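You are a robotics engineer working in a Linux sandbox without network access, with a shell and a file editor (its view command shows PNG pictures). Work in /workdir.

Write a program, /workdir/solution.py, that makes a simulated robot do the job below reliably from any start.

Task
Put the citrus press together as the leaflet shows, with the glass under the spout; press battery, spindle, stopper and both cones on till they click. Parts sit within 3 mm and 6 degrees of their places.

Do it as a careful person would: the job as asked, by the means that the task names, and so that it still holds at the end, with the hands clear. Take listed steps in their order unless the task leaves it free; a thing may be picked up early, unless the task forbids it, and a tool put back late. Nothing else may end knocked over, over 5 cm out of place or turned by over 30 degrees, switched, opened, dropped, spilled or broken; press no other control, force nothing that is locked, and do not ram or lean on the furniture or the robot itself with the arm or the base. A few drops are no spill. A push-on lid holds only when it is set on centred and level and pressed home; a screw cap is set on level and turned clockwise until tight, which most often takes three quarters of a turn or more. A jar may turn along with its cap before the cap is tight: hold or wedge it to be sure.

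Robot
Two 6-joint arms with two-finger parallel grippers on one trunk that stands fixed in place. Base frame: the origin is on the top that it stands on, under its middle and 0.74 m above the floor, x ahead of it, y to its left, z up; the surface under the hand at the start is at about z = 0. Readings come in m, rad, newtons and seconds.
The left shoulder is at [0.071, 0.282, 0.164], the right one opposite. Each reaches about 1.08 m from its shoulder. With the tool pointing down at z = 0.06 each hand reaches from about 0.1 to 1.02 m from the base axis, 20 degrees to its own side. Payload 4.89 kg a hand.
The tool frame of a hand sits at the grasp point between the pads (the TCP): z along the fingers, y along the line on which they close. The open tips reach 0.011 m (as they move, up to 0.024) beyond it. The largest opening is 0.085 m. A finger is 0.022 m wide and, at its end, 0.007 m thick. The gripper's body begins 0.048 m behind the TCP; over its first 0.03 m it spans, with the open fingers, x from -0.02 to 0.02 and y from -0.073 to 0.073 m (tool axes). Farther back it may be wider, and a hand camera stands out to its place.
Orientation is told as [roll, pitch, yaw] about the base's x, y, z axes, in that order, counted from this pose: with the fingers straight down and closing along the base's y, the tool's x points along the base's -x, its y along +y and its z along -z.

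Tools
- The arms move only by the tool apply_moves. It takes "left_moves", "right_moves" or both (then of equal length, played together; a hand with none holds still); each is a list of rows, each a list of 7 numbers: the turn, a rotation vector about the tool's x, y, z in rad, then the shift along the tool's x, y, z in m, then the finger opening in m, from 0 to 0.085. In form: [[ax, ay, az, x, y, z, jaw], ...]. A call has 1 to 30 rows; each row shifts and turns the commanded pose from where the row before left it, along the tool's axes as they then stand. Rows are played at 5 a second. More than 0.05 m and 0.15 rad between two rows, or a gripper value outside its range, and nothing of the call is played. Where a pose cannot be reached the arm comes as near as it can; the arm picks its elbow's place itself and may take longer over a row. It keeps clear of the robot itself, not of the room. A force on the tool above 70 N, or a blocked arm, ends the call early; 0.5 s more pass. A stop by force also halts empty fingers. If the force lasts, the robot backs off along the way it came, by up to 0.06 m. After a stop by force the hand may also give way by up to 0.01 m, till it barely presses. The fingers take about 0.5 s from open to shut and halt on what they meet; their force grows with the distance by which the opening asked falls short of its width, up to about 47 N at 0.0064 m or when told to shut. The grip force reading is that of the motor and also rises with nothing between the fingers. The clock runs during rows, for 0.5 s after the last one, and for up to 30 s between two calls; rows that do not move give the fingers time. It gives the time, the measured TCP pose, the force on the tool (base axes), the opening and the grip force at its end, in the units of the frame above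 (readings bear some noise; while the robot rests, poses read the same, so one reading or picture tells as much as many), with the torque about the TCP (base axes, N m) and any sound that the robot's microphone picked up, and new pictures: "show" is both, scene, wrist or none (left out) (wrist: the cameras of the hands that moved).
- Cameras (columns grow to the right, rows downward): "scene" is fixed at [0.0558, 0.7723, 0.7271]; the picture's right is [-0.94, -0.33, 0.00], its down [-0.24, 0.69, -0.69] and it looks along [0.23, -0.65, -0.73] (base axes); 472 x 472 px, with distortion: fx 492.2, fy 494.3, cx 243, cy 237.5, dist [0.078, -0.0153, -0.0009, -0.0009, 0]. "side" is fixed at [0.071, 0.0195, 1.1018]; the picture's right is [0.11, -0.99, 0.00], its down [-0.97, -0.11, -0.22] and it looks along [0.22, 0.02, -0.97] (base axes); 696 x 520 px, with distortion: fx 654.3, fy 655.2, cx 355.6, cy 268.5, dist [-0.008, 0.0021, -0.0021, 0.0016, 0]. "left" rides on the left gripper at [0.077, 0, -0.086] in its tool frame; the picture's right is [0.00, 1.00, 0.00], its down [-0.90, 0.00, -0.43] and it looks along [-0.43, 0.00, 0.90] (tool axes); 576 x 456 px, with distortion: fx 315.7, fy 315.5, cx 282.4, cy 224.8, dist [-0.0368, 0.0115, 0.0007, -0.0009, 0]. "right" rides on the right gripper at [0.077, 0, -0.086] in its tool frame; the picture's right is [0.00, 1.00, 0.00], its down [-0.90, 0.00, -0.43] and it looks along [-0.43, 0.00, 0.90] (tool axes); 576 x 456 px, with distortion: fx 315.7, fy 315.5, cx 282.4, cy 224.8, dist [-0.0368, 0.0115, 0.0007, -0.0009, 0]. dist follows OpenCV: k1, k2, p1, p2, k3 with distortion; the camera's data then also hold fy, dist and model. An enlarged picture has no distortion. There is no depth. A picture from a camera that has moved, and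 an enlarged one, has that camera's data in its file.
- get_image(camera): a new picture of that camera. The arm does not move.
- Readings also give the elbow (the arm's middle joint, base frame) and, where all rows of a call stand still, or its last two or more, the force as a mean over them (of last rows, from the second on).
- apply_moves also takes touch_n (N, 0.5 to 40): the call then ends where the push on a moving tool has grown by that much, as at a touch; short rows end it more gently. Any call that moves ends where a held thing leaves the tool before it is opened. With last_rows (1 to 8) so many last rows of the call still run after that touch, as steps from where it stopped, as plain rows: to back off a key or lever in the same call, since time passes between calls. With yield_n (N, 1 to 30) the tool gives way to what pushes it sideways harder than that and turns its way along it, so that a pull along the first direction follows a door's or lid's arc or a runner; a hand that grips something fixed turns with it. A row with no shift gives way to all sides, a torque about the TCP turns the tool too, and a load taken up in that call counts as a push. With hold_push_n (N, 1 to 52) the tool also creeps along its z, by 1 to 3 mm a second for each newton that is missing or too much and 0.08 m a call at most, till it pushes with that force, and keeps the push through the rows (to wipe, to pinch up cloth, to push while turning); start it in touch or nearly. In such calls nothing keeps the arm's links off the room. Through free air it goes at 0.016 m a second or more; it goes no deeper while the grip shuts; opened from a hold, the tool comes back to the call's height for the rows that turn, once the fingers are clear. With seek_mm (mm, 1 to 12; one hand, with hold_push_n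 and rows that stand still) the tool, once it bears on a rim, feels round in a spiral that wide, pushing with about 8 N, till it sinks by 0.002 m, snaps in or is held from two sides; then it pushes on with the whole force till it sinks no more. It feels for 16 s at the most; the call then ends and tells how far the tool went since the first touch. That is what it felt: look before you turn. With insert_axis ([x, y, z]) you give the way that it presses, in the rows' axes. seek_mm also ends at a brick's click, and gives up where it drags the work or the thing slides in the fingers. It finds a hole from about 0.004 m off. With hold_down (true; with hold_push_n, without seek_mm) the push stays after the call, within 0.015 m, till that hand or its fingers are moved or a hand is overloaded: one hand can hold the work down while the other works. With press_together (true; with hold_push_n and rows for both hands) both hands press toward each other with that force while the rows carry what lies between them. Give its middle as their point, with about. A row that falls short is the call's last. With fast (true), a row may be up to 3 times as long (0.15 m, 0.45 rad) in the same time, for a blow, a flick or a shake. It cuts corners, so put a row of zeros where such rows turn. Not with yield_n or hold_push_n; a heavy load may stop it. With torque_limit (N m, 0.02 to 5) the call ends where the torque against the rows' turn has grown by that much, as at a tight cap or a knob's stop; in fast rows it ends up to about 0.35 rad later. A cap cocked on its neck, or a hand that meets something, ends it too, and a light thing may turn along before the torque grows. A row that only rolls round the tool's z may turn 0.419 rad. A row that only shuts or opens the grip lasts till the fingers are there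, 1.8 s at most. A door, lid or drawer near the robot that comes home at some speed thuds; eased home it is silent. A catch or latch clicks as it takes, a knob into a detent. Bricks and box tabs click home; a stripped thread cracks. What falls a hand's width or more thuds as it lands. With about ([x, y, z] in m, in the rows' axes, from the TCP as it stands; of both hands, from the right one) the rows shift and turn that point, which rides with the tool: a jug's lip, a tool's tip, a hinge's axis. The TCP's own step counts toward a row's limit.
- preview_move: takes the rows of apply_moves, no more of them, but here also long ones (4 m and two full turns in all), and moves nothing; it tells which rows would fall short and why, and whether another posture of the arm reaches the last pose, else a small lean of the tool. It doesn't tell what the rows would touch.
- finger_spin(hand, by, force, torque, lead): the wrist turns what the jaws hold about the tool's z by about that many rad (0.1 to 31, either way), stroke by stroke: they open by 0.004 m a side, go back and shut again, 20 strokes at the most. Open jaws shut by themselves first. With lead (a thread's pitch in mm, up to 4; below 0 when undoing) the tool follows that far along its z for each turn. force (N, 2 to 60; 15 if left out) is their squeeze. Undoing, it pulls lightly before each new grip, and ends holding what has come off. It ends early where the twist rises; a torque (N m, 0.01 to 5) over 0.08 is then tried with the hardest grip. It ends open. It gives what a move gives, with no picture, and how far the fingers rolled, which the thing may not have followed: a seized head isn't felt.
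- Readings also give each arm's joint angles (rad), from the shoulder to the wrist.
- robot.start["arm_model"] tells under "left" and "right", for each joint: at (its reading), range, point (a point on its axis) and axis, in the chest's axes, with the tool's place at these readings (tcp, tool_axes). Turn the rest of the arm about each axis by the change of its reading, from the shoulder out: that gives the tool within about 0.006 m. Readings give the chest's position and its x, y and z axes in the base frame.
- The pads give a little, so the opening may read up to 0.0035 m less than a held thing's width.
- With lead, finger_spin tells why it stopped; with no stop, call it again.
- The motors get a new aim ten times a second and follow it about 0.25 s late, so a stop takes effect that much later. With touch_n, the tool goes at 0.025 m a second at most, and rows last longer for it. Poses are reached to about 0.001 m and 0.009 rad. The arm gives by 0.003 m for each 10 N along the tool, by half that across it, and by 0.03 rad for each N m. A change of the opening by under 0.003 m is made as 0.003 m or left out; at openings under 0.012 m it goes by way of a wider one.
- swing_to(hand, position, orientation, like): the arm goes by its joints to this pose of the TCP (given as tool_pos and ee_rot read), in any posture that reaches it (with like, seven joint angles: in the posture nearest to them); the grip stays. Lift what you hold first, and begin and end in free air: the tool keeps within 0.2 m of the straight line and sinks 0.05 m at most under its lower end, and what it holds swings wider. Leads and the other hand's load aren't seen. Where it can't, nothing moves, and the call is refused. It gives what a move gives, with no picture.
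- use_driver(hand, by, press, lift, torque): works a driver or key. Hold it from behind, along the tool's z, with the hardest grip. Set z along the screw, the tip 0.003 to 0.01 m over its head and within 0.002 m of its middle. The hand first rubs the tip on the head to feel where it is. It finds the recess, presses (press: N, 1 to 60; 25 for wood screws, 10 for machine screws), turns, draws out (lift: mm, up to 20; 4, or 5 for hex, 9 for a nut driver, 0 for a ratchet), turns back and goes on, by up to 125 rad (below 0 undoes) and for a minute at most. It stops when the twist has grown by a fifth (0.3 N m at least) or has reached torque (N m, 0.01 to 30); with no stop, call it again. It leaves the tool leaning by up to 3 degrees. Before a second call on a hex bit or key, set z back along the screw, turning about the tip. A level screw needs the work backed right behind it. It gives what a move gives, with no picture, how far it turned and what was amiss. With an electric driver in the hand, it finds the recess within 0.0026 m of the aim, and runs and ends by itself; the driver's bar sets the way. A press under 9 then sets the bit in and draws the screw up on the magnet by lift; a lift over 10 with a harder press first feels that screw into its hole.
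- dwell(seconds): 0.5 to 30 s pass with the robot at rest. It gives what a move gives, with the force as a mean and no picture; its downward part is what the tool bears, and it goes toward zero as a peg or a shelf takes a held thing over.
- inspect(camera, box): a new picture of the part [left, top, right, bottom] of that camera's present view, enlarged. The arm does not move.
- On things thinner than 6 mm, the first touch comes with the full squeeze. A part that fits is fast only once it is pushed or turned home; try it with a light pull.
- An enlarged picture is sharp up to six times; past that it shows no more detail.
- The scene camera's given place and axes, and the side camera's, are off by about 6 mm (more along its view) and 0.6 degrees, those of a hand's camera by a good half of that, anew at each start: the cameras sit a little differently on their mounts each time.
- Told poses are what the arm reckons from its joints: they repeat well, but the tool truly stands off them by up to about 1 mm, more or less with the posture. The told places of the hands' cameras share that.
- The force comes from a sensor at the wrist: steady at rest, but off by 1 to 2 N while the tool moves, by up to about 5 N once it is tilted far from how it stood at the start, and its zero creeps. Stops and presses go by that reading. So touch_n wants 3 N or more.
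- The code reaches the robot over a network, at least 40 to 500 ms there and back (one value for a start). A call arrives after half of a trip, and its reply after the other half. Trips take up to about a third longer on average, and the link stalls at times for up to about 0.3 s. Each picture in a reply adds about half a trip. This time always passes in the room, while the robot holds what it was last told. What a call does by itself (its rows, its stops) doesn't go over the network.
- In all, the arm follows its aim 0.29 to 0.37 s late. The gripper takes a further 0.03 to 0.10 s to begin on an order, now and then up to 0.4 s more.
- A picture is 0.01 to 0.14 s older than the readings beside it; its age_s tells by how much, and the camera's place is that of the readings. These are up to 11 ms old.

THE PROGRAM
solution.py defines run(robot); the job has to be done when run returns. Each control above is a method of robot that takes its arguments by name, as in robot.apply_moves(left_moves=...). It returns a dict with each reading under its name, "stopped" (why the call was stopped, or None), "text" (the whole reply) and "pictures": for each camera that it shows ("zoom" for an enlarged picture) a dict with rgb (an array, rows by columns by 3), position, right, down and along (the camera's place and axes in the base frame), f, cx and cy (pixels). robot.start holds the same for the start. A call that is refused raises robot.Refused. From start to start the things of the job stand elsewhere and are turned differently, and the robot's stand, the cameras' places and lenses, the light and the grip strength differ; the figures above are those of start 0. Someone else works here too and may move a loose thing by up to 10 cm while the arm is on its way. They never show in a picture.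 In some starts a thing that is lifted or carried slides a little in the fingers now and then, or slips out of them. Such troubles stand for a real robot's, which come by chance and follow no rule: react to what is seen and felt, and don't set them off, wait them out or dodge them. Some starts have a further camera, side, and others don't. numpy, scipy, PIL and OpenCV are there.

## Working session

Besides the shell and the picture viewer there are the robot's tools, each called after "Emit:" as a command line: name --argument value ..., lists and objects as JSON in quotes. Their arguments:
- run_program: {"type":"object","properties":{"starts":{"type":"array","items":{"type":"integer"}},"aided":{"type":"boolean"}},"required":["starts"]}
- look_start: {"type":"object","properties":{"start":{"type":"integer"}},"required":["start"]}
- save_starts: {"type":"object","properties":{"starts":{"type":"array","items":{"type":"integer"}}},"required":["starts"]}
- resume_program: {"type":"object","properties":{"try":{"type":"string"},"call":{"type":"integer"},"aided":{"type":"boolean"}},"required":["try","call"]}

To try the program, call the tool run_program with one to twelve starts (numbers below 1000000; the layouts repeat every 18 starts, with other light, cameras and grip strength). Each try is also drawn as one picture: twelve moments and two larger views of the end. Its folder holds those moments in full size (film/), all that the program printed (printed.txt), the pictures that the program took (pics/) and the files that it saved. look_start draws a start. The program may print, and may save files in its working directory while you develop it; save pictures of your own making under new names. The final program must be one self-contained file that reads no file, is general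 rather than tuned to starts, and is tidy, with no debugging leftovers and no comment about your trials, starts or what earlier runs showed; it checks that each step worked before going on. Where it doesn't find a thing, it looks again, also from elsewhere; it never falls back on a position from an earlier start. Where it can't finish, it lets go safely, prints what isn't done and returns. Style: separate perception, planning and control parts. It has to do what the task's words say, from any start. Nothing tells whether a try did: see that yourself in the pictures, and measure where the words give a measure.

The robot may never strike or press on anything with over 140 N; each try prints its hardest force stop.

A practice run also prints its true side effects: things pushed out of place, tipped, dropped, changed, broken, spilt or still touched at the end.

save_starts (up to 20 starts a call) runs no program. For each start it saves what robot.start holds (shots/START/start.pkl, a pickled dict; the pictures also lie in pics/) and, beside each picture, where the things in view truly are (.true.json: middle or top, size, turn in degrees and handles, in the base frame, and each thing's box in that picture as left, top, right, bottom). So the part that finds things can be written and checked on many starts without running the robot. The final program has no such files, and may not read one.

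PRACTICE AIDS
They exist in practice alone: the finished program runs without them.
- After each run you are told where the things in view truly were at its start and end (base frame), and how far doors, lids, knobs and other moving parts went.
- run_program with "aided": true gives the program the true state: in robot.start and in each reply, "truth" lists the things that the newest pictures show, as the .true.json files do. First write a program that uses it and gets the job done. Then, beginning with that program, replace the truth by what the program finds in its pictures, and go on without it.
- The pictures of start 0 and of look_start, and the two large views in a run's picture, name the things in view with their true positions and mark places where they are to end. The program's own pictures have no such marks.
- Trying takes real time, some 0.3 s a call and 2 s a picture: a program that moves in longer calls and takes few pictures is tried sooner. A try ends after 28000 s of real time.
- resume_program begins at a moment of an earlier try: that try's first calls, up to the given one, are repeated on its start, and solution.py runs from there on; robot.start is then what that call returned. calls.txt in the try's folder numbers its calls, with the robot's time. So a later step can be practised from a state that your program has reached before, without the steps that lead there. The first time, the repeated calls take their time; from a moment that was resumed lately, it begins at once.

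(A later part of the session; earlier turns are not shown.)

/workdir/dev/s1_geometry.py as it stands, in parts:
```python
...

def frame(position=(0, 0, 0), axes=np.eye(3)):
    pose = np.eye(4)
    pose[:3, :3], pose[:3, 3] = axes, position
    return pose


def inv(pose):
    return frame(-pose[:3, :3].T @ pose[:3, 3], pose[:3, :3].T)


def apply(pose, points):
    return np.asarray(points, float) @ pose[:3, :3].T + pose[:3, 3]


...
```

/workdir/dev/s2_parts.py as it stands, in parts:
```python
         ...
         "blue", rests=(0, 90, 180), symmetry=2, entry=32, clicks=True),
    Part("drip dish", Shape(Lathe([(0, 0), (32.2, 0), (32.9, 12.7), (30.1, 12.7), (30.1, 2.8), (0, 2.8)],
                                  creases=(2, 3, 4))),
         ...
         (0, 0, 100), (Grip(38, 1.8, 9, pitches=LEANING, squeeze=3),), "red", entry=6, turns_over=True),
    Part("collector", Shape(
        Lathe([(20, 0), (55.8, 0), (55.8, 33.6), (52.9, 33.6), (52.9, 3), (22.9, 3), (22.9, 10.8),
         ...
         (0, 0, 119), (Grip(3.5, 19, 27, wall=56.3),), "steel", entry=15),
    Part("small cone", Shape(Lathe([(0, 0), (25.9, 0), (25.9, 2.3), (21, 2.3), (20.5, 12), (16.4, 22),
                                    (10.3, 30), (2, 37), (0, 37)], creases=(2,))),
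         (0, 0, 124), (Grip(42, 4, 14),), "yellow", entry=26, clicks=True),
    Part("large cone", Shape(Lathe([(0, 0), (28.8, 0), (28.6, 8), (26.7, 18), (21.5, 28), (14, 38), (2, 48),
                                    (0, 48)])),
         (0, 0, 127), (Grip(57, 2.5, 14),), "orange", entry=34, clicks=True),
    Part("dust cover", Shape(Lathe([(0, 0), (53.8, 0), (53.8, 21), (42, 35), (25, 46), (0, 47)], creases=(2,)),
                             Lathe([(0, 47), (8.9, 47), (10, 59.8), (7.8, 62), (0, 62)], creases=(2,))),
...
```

View /tmp/m.png

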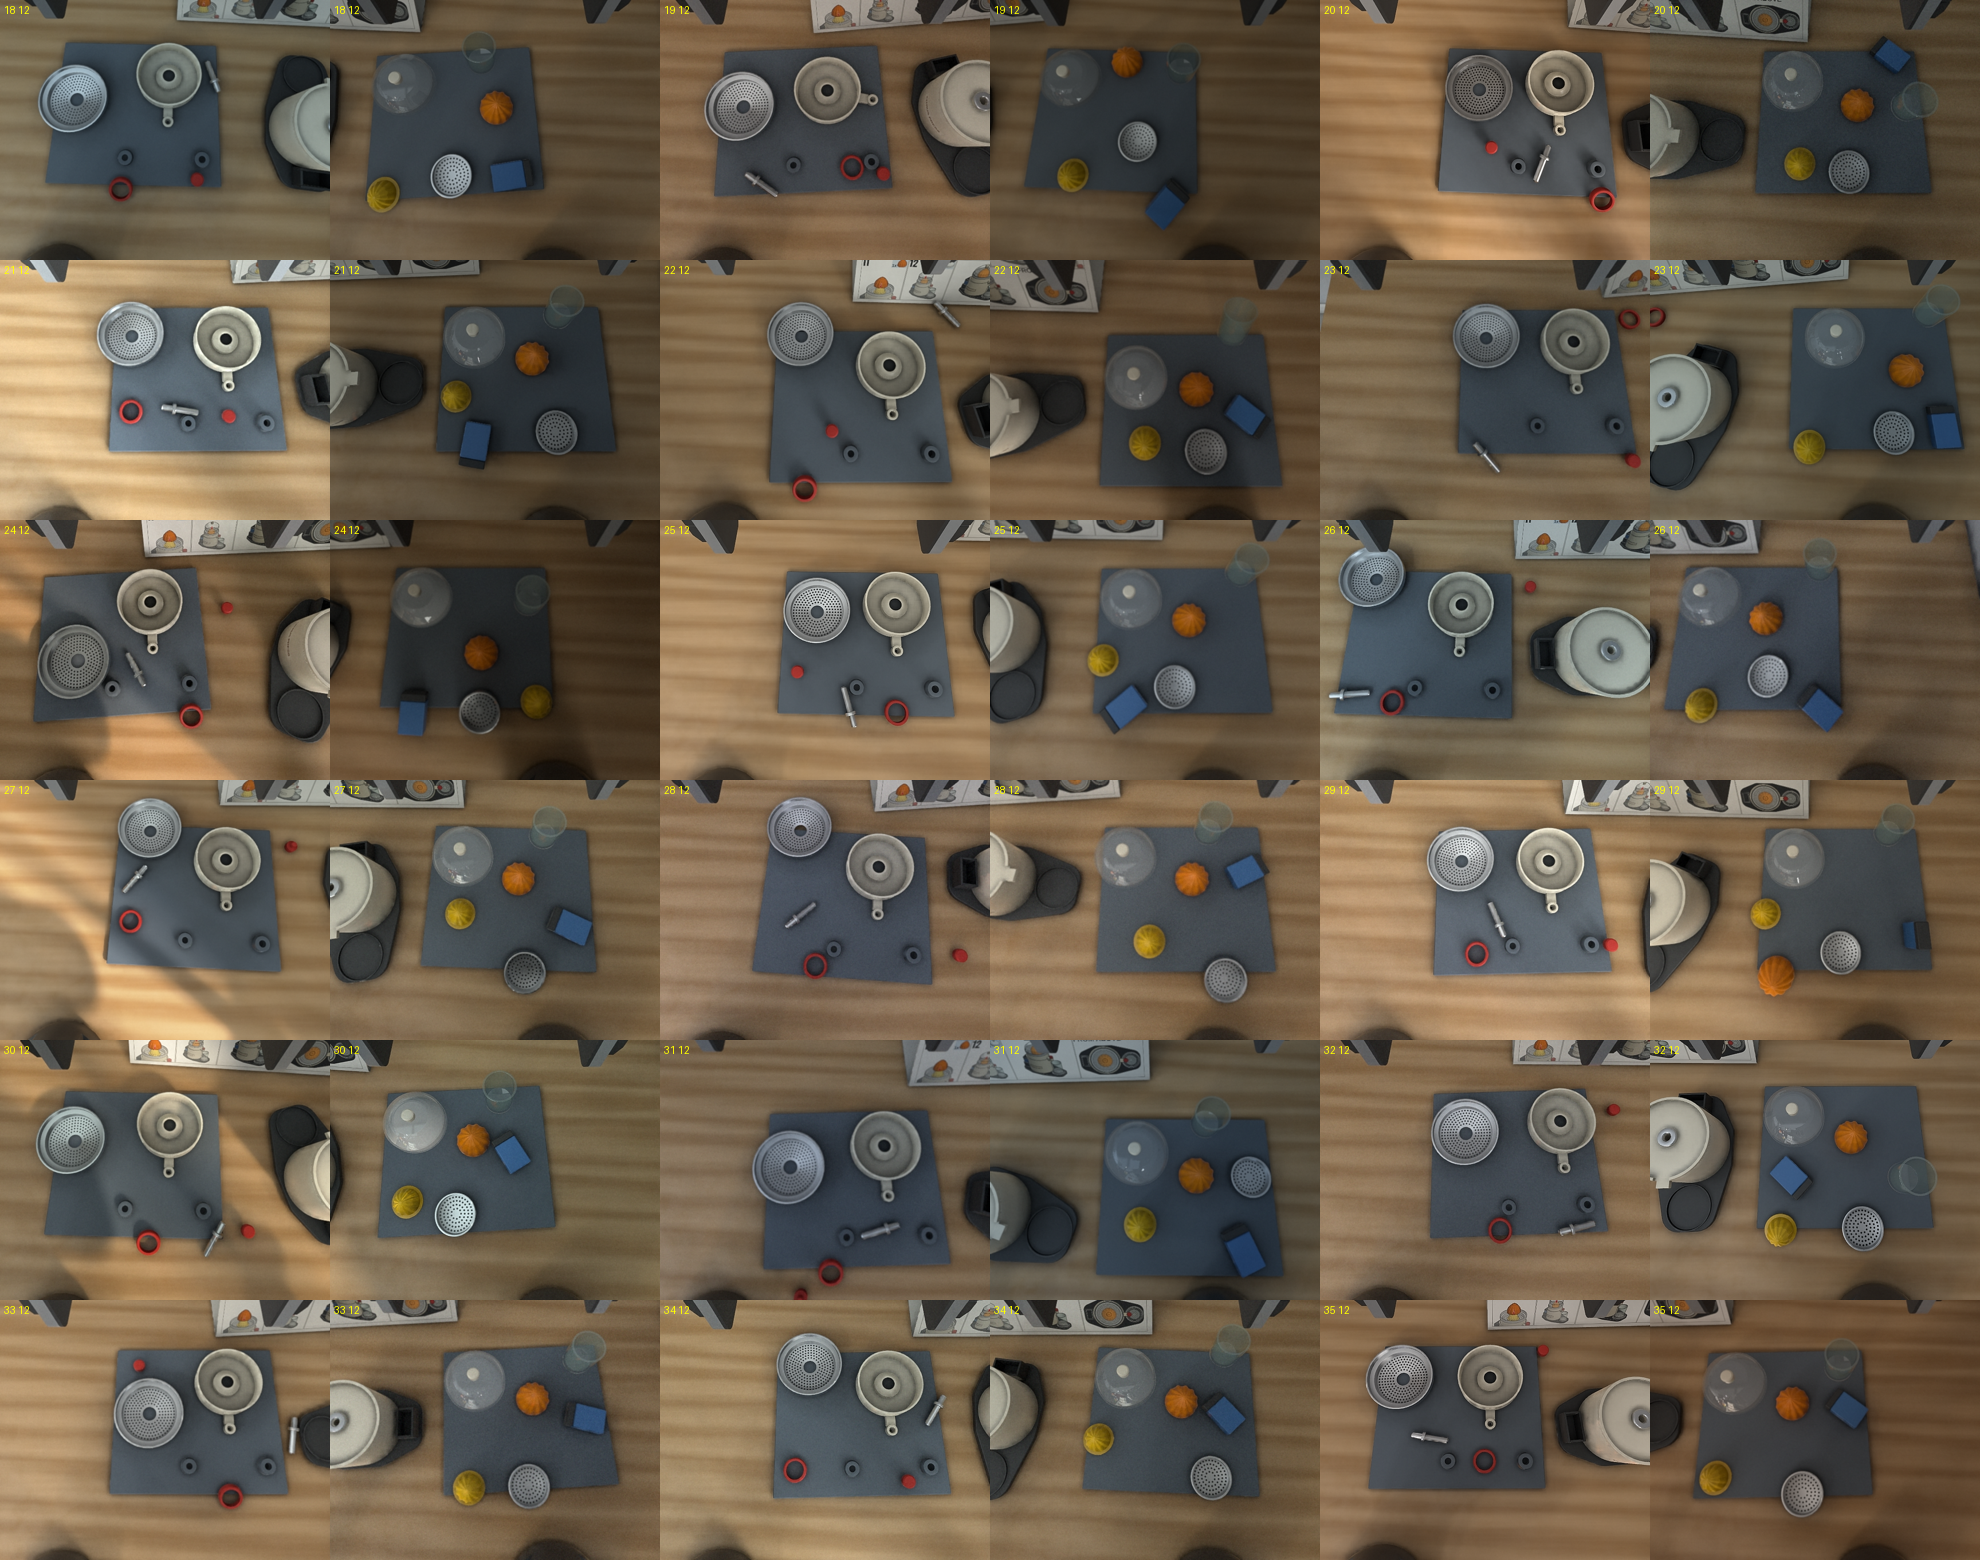

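```bash
cd /workdir/dev; cat > data.py <<'E'
import pickle,glob,json,numpy as np
NAMES={'citrus press base':'base','drip dish':'drip dish','juice glass':'glass','seal ring':'seal ring','juice collector':'collector','pulp sieve':'sieve','dust cover':'dust cover','battery':'battery','drive spindle':'spindle','spout stopper':'stopper','small cone':'small cone','large cone':'large cone','citrus press leaflet':'leaflet'}
def survey(s): return pickle.load(open(glob.glob(f'/workdir/runs/00[45]_start{s}/survey.pkl')[0],'rb'))
def truth(s):
    T={}
    for f in glob.glob(f'/workdir/shots/{s%18}/pics/000_*.true.json'):
        for t in json.load(open(f))['things']:
            T[NAMES.get(t['name']) or ('lboard' if t['centre'][1]>0 else 'rboard')]=t
    return T
E
python3 - <<'E'
from data import *
from s1_geometry import *
import matplotlib; matplotlib.use('Agg'); import matplotlib.pyplot as plt
fig,ax=plt.subplots(1,2,figsize=(18,9))
cols=dict(zip(['base','drip dish','glass','collector','sieve','dust cover','battery','spindle','stopper','small cone','large cone','board','table'],['tan','purple','green','khaki','magenta','pink','blue','black','red','gold','orange','cyan','brown']))
for s in range(18,36):
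    T=truth(s)
    if len(T)<15: print(s,set(NAMES.values())-set(T))
    for d in survey(s):
        p=d['p'];C=frame(p['position'],np.stack([p['right'],p['down'],p['along']],1));im=cv2.blur(p['rgb'].astype(np.float32),(7,7))
        def col(P):
            q=apply(inv(C),P);u,v=q[:2]/q[2]*p['f']+[p['cx'],p['cy']]
            if 5<u<570 and 5<v<400: c=im[int(v),int(u)]+6;return np.log(c[[0,2]]/c[1])
        got={n:col(np.array(t['centre'])+({'base':[0,0.03,.047],'dust cover':[0,0,.031],'collector':[0,.035,-.014],'sieve':[0,.03,-.012]}.get(n,0))) for n,t in T.items() if n in cols}
        b=T['lboard' if d['h']=='left' else 'rboard']['centre']
        g=[col(np.array([b[0]+x,b[1]+y,.008])) for x in (-.09,-.05,0,.05) for y in (-.1,-.05,0,.05,.1)];g=[a for a in g if a is not None]
        if len(g)<15: continue
        got['board']=np.median(g,0);got['table']=col(np.array([b[0]-.16,b[1],0]))
        for n,c in got.items():
            if c is not None: ax[0].plot(*c,'.',color=cols[n]);ax[1].plot(*(c-got['board']),'.',color=cols[n])
for a in ax: a.grid();a.set_xlim(-1,1.7);a.set_ylim(-1.8,.8)
plt.tight_layout();plt.savefig('/tmp/m.png',dpi=90)
E
```

```text
Traceback (most recent call last):
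  File "<stdin>", line 3, in <module>
ModuleNotFoundError: No module named 'matplotlib'
```

View /tmp/m.png

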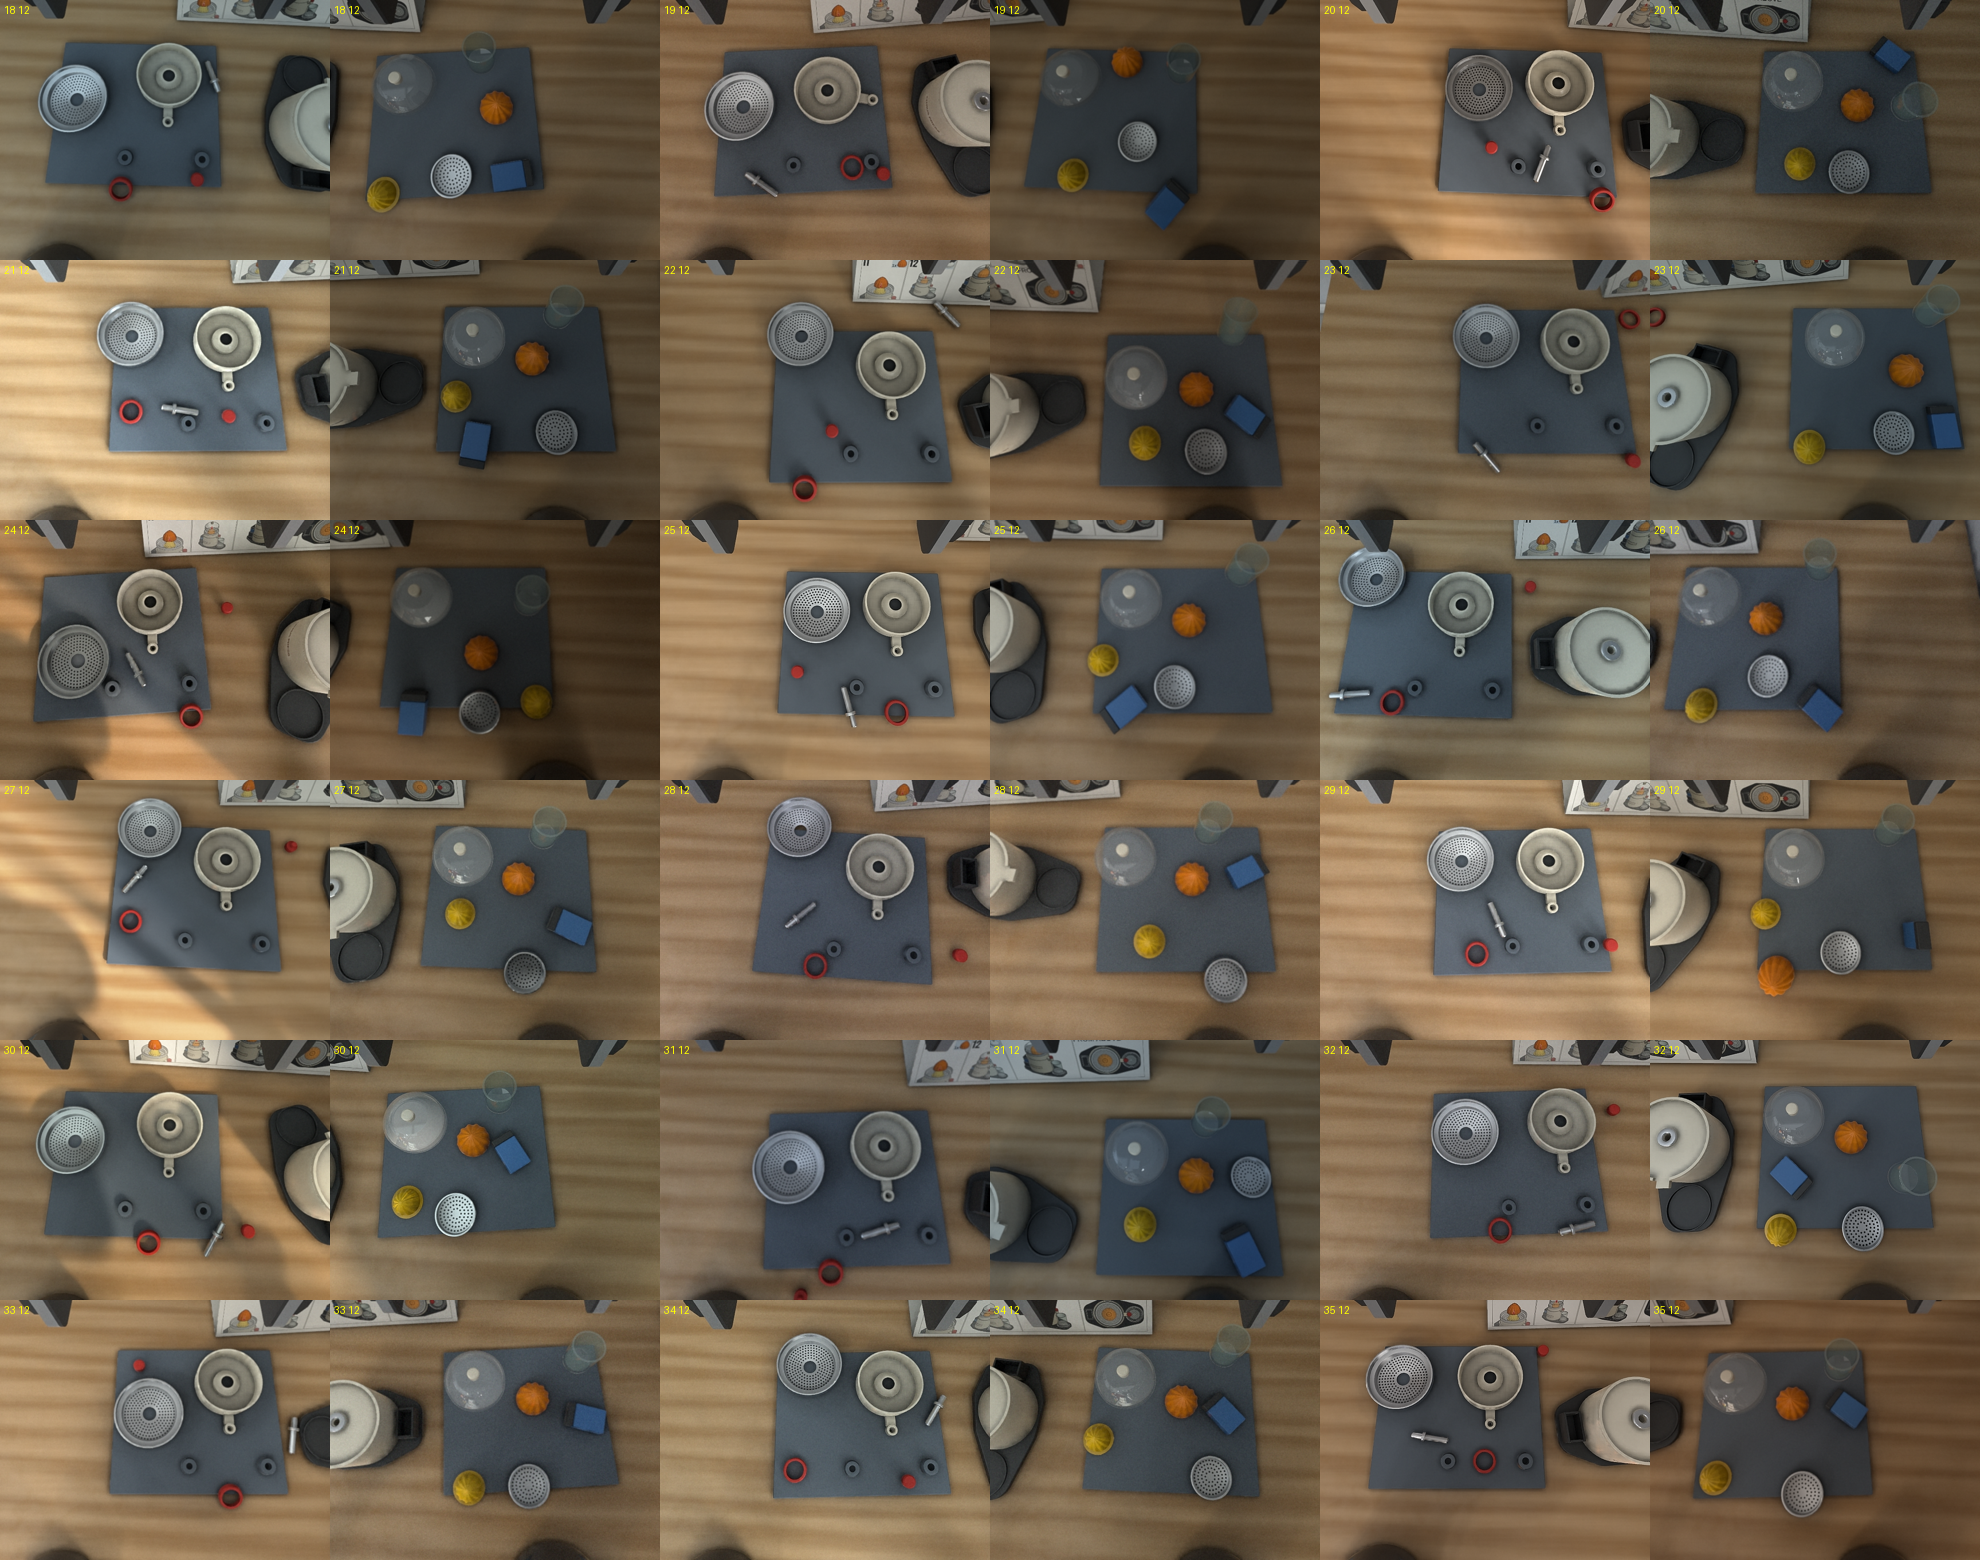

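```bash
cd /workdir/dev; python3 - <<'E'
from data import *
from s1_geometry import *
from collections import defaultdict
np.set_printoptions(precision=2,suppress=True,linewidth=150)
A=defaultdict(list)
for s in range(18,36):
    T=truth(s)
    if len(T)<15: print(s,set(NAMES.values())-set(T))
    for d in survey(s):
        p=d['p'];C=frame(p['position'],np.stack([p['right'],p['down'],p['along']],1));im=cv2.blur(p['rgb'].astype(np.float32),(7,7))
        def col(P):
            q=apply(inv(C),P);u,v=q[:2]/q[2]*p['f']+[p['cx'],p['cy']]
            if 5<u<570 and 5<v<400: c=im[int(v),int(u)]+6;return np.log(c[[0,2]]/c[1])
        got={n:col(np.array(t['centre'])+({'base':[0,0.03,.047],'dust cover':[0,0,.031],'collector':[0,.035,-.014],'sieve':[0,.03,-.012]}.get(n,0))) for n,t in T.items()}
        b=T['lboard' if d['h']=='left' else 'rboard']['centre']
        g=[col(np.array([b[0]+x,b[1]+y,.008])) for x in (-.09,-.05,0,.05) for y in (-.1,-.05,0,.05,.1)];g=[a for a in g if a is not None]
        if len(g)<15: continue
        got['board']=np.median(g,0);got['table']=col(np.array([b[0]-.16,b[1],0]))
        for n,c in got.items():
            if c is not None: A[n].append(np.r_[c,c-got['board']])
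for n,a in A.items():
    a=np.percentile(a,[4,50,96],axis=0);print(f'{n:11}',*[a[:,k] for k in range(4)])
E
```

```text
19 set()Traceback (most recent call last):
  File "<stdin>", line 15, in <module>
KeyError: 'rboard'
```

```bash
cd /workdir/dev; python3 - <<'E'
from data import *
for s in range(18,36):
    T=truth(s);print(s,[k for k in list(NAMES.values())+['lboard','rboard'] if k not in T],end=';')
from s1_geometry import *
from collections import defaultdict
np.set_printoptions(precision=2,suppress=True,linewidth=150)
A=defaultdict(list)
for s in range(18,36):
    T=truth(s)
    for d in survey(s):
        p=d['p'];C=frame(p['position'],np.stack([p['right'],p['down'],p['along']],1));im=cv2.blur(p['rgb'].astype(np.float32),(7,7))
        def col(P):
            q=apply(inv(C),P);u,v=q[:2]/q[2]*p['f']+[p['cx'],p['cy']]
            if 5<u<570 and 5<v<400: c=im[int(v),int(u)]+6;return np.log(c[[0,2]]/c[1])
        got={n:col(np.array(t['centre'])+({'base':[0,0.03,.047],'dust cover':[0,0,.031],'collector':[0,.035,-.014],'sieve':[0,.03,-.012]}.get(n,0))) for n,t in T.items()}
        b=T.get('lboard' if d['h']=='left' else 'rboard')
        if not b: continue
        b=b['centre']
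        g=[col(np.array([b[0]+x,b[1]+y,.008])) for x in (-.09,-.05,0,.05) for y in (-.1,-.05,0,.05,.1)];g=[a for a in g if a is not None]
        if len(g)<15: continue
        got['board']=np.median(g,0);got['table']=col(np.array([b[0]-.16,b[1],0]))
        for n,c in got.items():
            if c is not None: A[n].append(np.r_[c,c-got['board']])
print()
for n,a in A.items():
    a=np.percentile(a,[4,50,96],axis=0);print(f'{n:11}',*[a[:,k] for k in range(4)])
E
```

```text
18 [];19 ['rboard'];20 [];21 ['rboard'];22 [];23 ['rboard'];24 [];25 [];26 [];27 [];28 ['rboard'];29 [];30 [];31 ['rboard'];32 [];33 [];34 [];35 [];
base        [-0.09  0.02  0.06] [-0.12 -0.09  0.03] [0.07 0.1  0.13] [-0.17 -0.15 -0.07]
seal ring   [-0.07  0.    0.61] [-0.28  0.06  0.12] [0.03 0.09 0.65] [-0.34 -0.01  0.01]
collector   [-0.07  0.02  0.09] [-0.17 -0.11 -0.03] [0.1  0.11 0.13] [-0.19 -0.17 -0.16]
sieve       [-0.12 -0.03  0.05] [-0.05  0.    0.08] [0.01 0.07 0.08] [-0.08 -0.06 -0.04]
spindle     [-0.09 -0.01  0.04] [-0.08 -0.    0.07] [0.03 0.07 0.15] [-0.15 -0.07 -0.02]
stopper     [1.01 1.09 1.21] [-0.18 -0.1  -0.02] [1.12 1.19 1.28] [-0.21 -0.16 -0.14]
lboard      [-0.19 -0.1  -0.04] [0.03 0.07 0.14] [-0.02 -0.01  0.01] [-0.01  0.    0.02]
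board       [-0.18 -0.09 -0.02] [0.01 0.07 0.13] [0. 0. 0.] [0. 0. 0.]
table       [0.11 0.19 0.28] [-0.41 -0.3  -0.22] [0.25 0.29 0.33] [-0.43 -0.37 -0.31]
drip dish   [-0.09 -0.03  0.05] [-0.04  0.01  0.04] [0.03 0.06 0.08] [-0.07 -0.06 -0.04]
glass       [-0.14 -0.08  0.02] [-0.16 -0.04  0.04] [-0.04  0.01  0.09] [-0.21 -0.07 -0.04]
dust cover  [-0.02  0.01  0.1 ] [-0.14 -0.09 -0.06] [0.08 0.11 0.12] [-0.17 -0.16 -0.13]
battery     [-0.51 -0.43 -0.02] [0.   0.35 0.4 ] [-0.43 -0.34  0.04] [-0.03  0.29  0.34]
small cone  [0.17 0.19 0.28] [-1.58 -1.33 -1.11] [0.27 0.29 0.31] [-1.65 -1.38 -1.18]
large cone  [0.48 0.52 0.63] [-1.22 -1.02 -0.73] [0.58 0.62 0.64] [-1.27 -1.08 -0.8 ]
rboard      [-0.11  0.07  0.56] [-1.37 -0.01  0.08] [-0.    0.13  0.65] [-1.43 -0.06  0.01]
```

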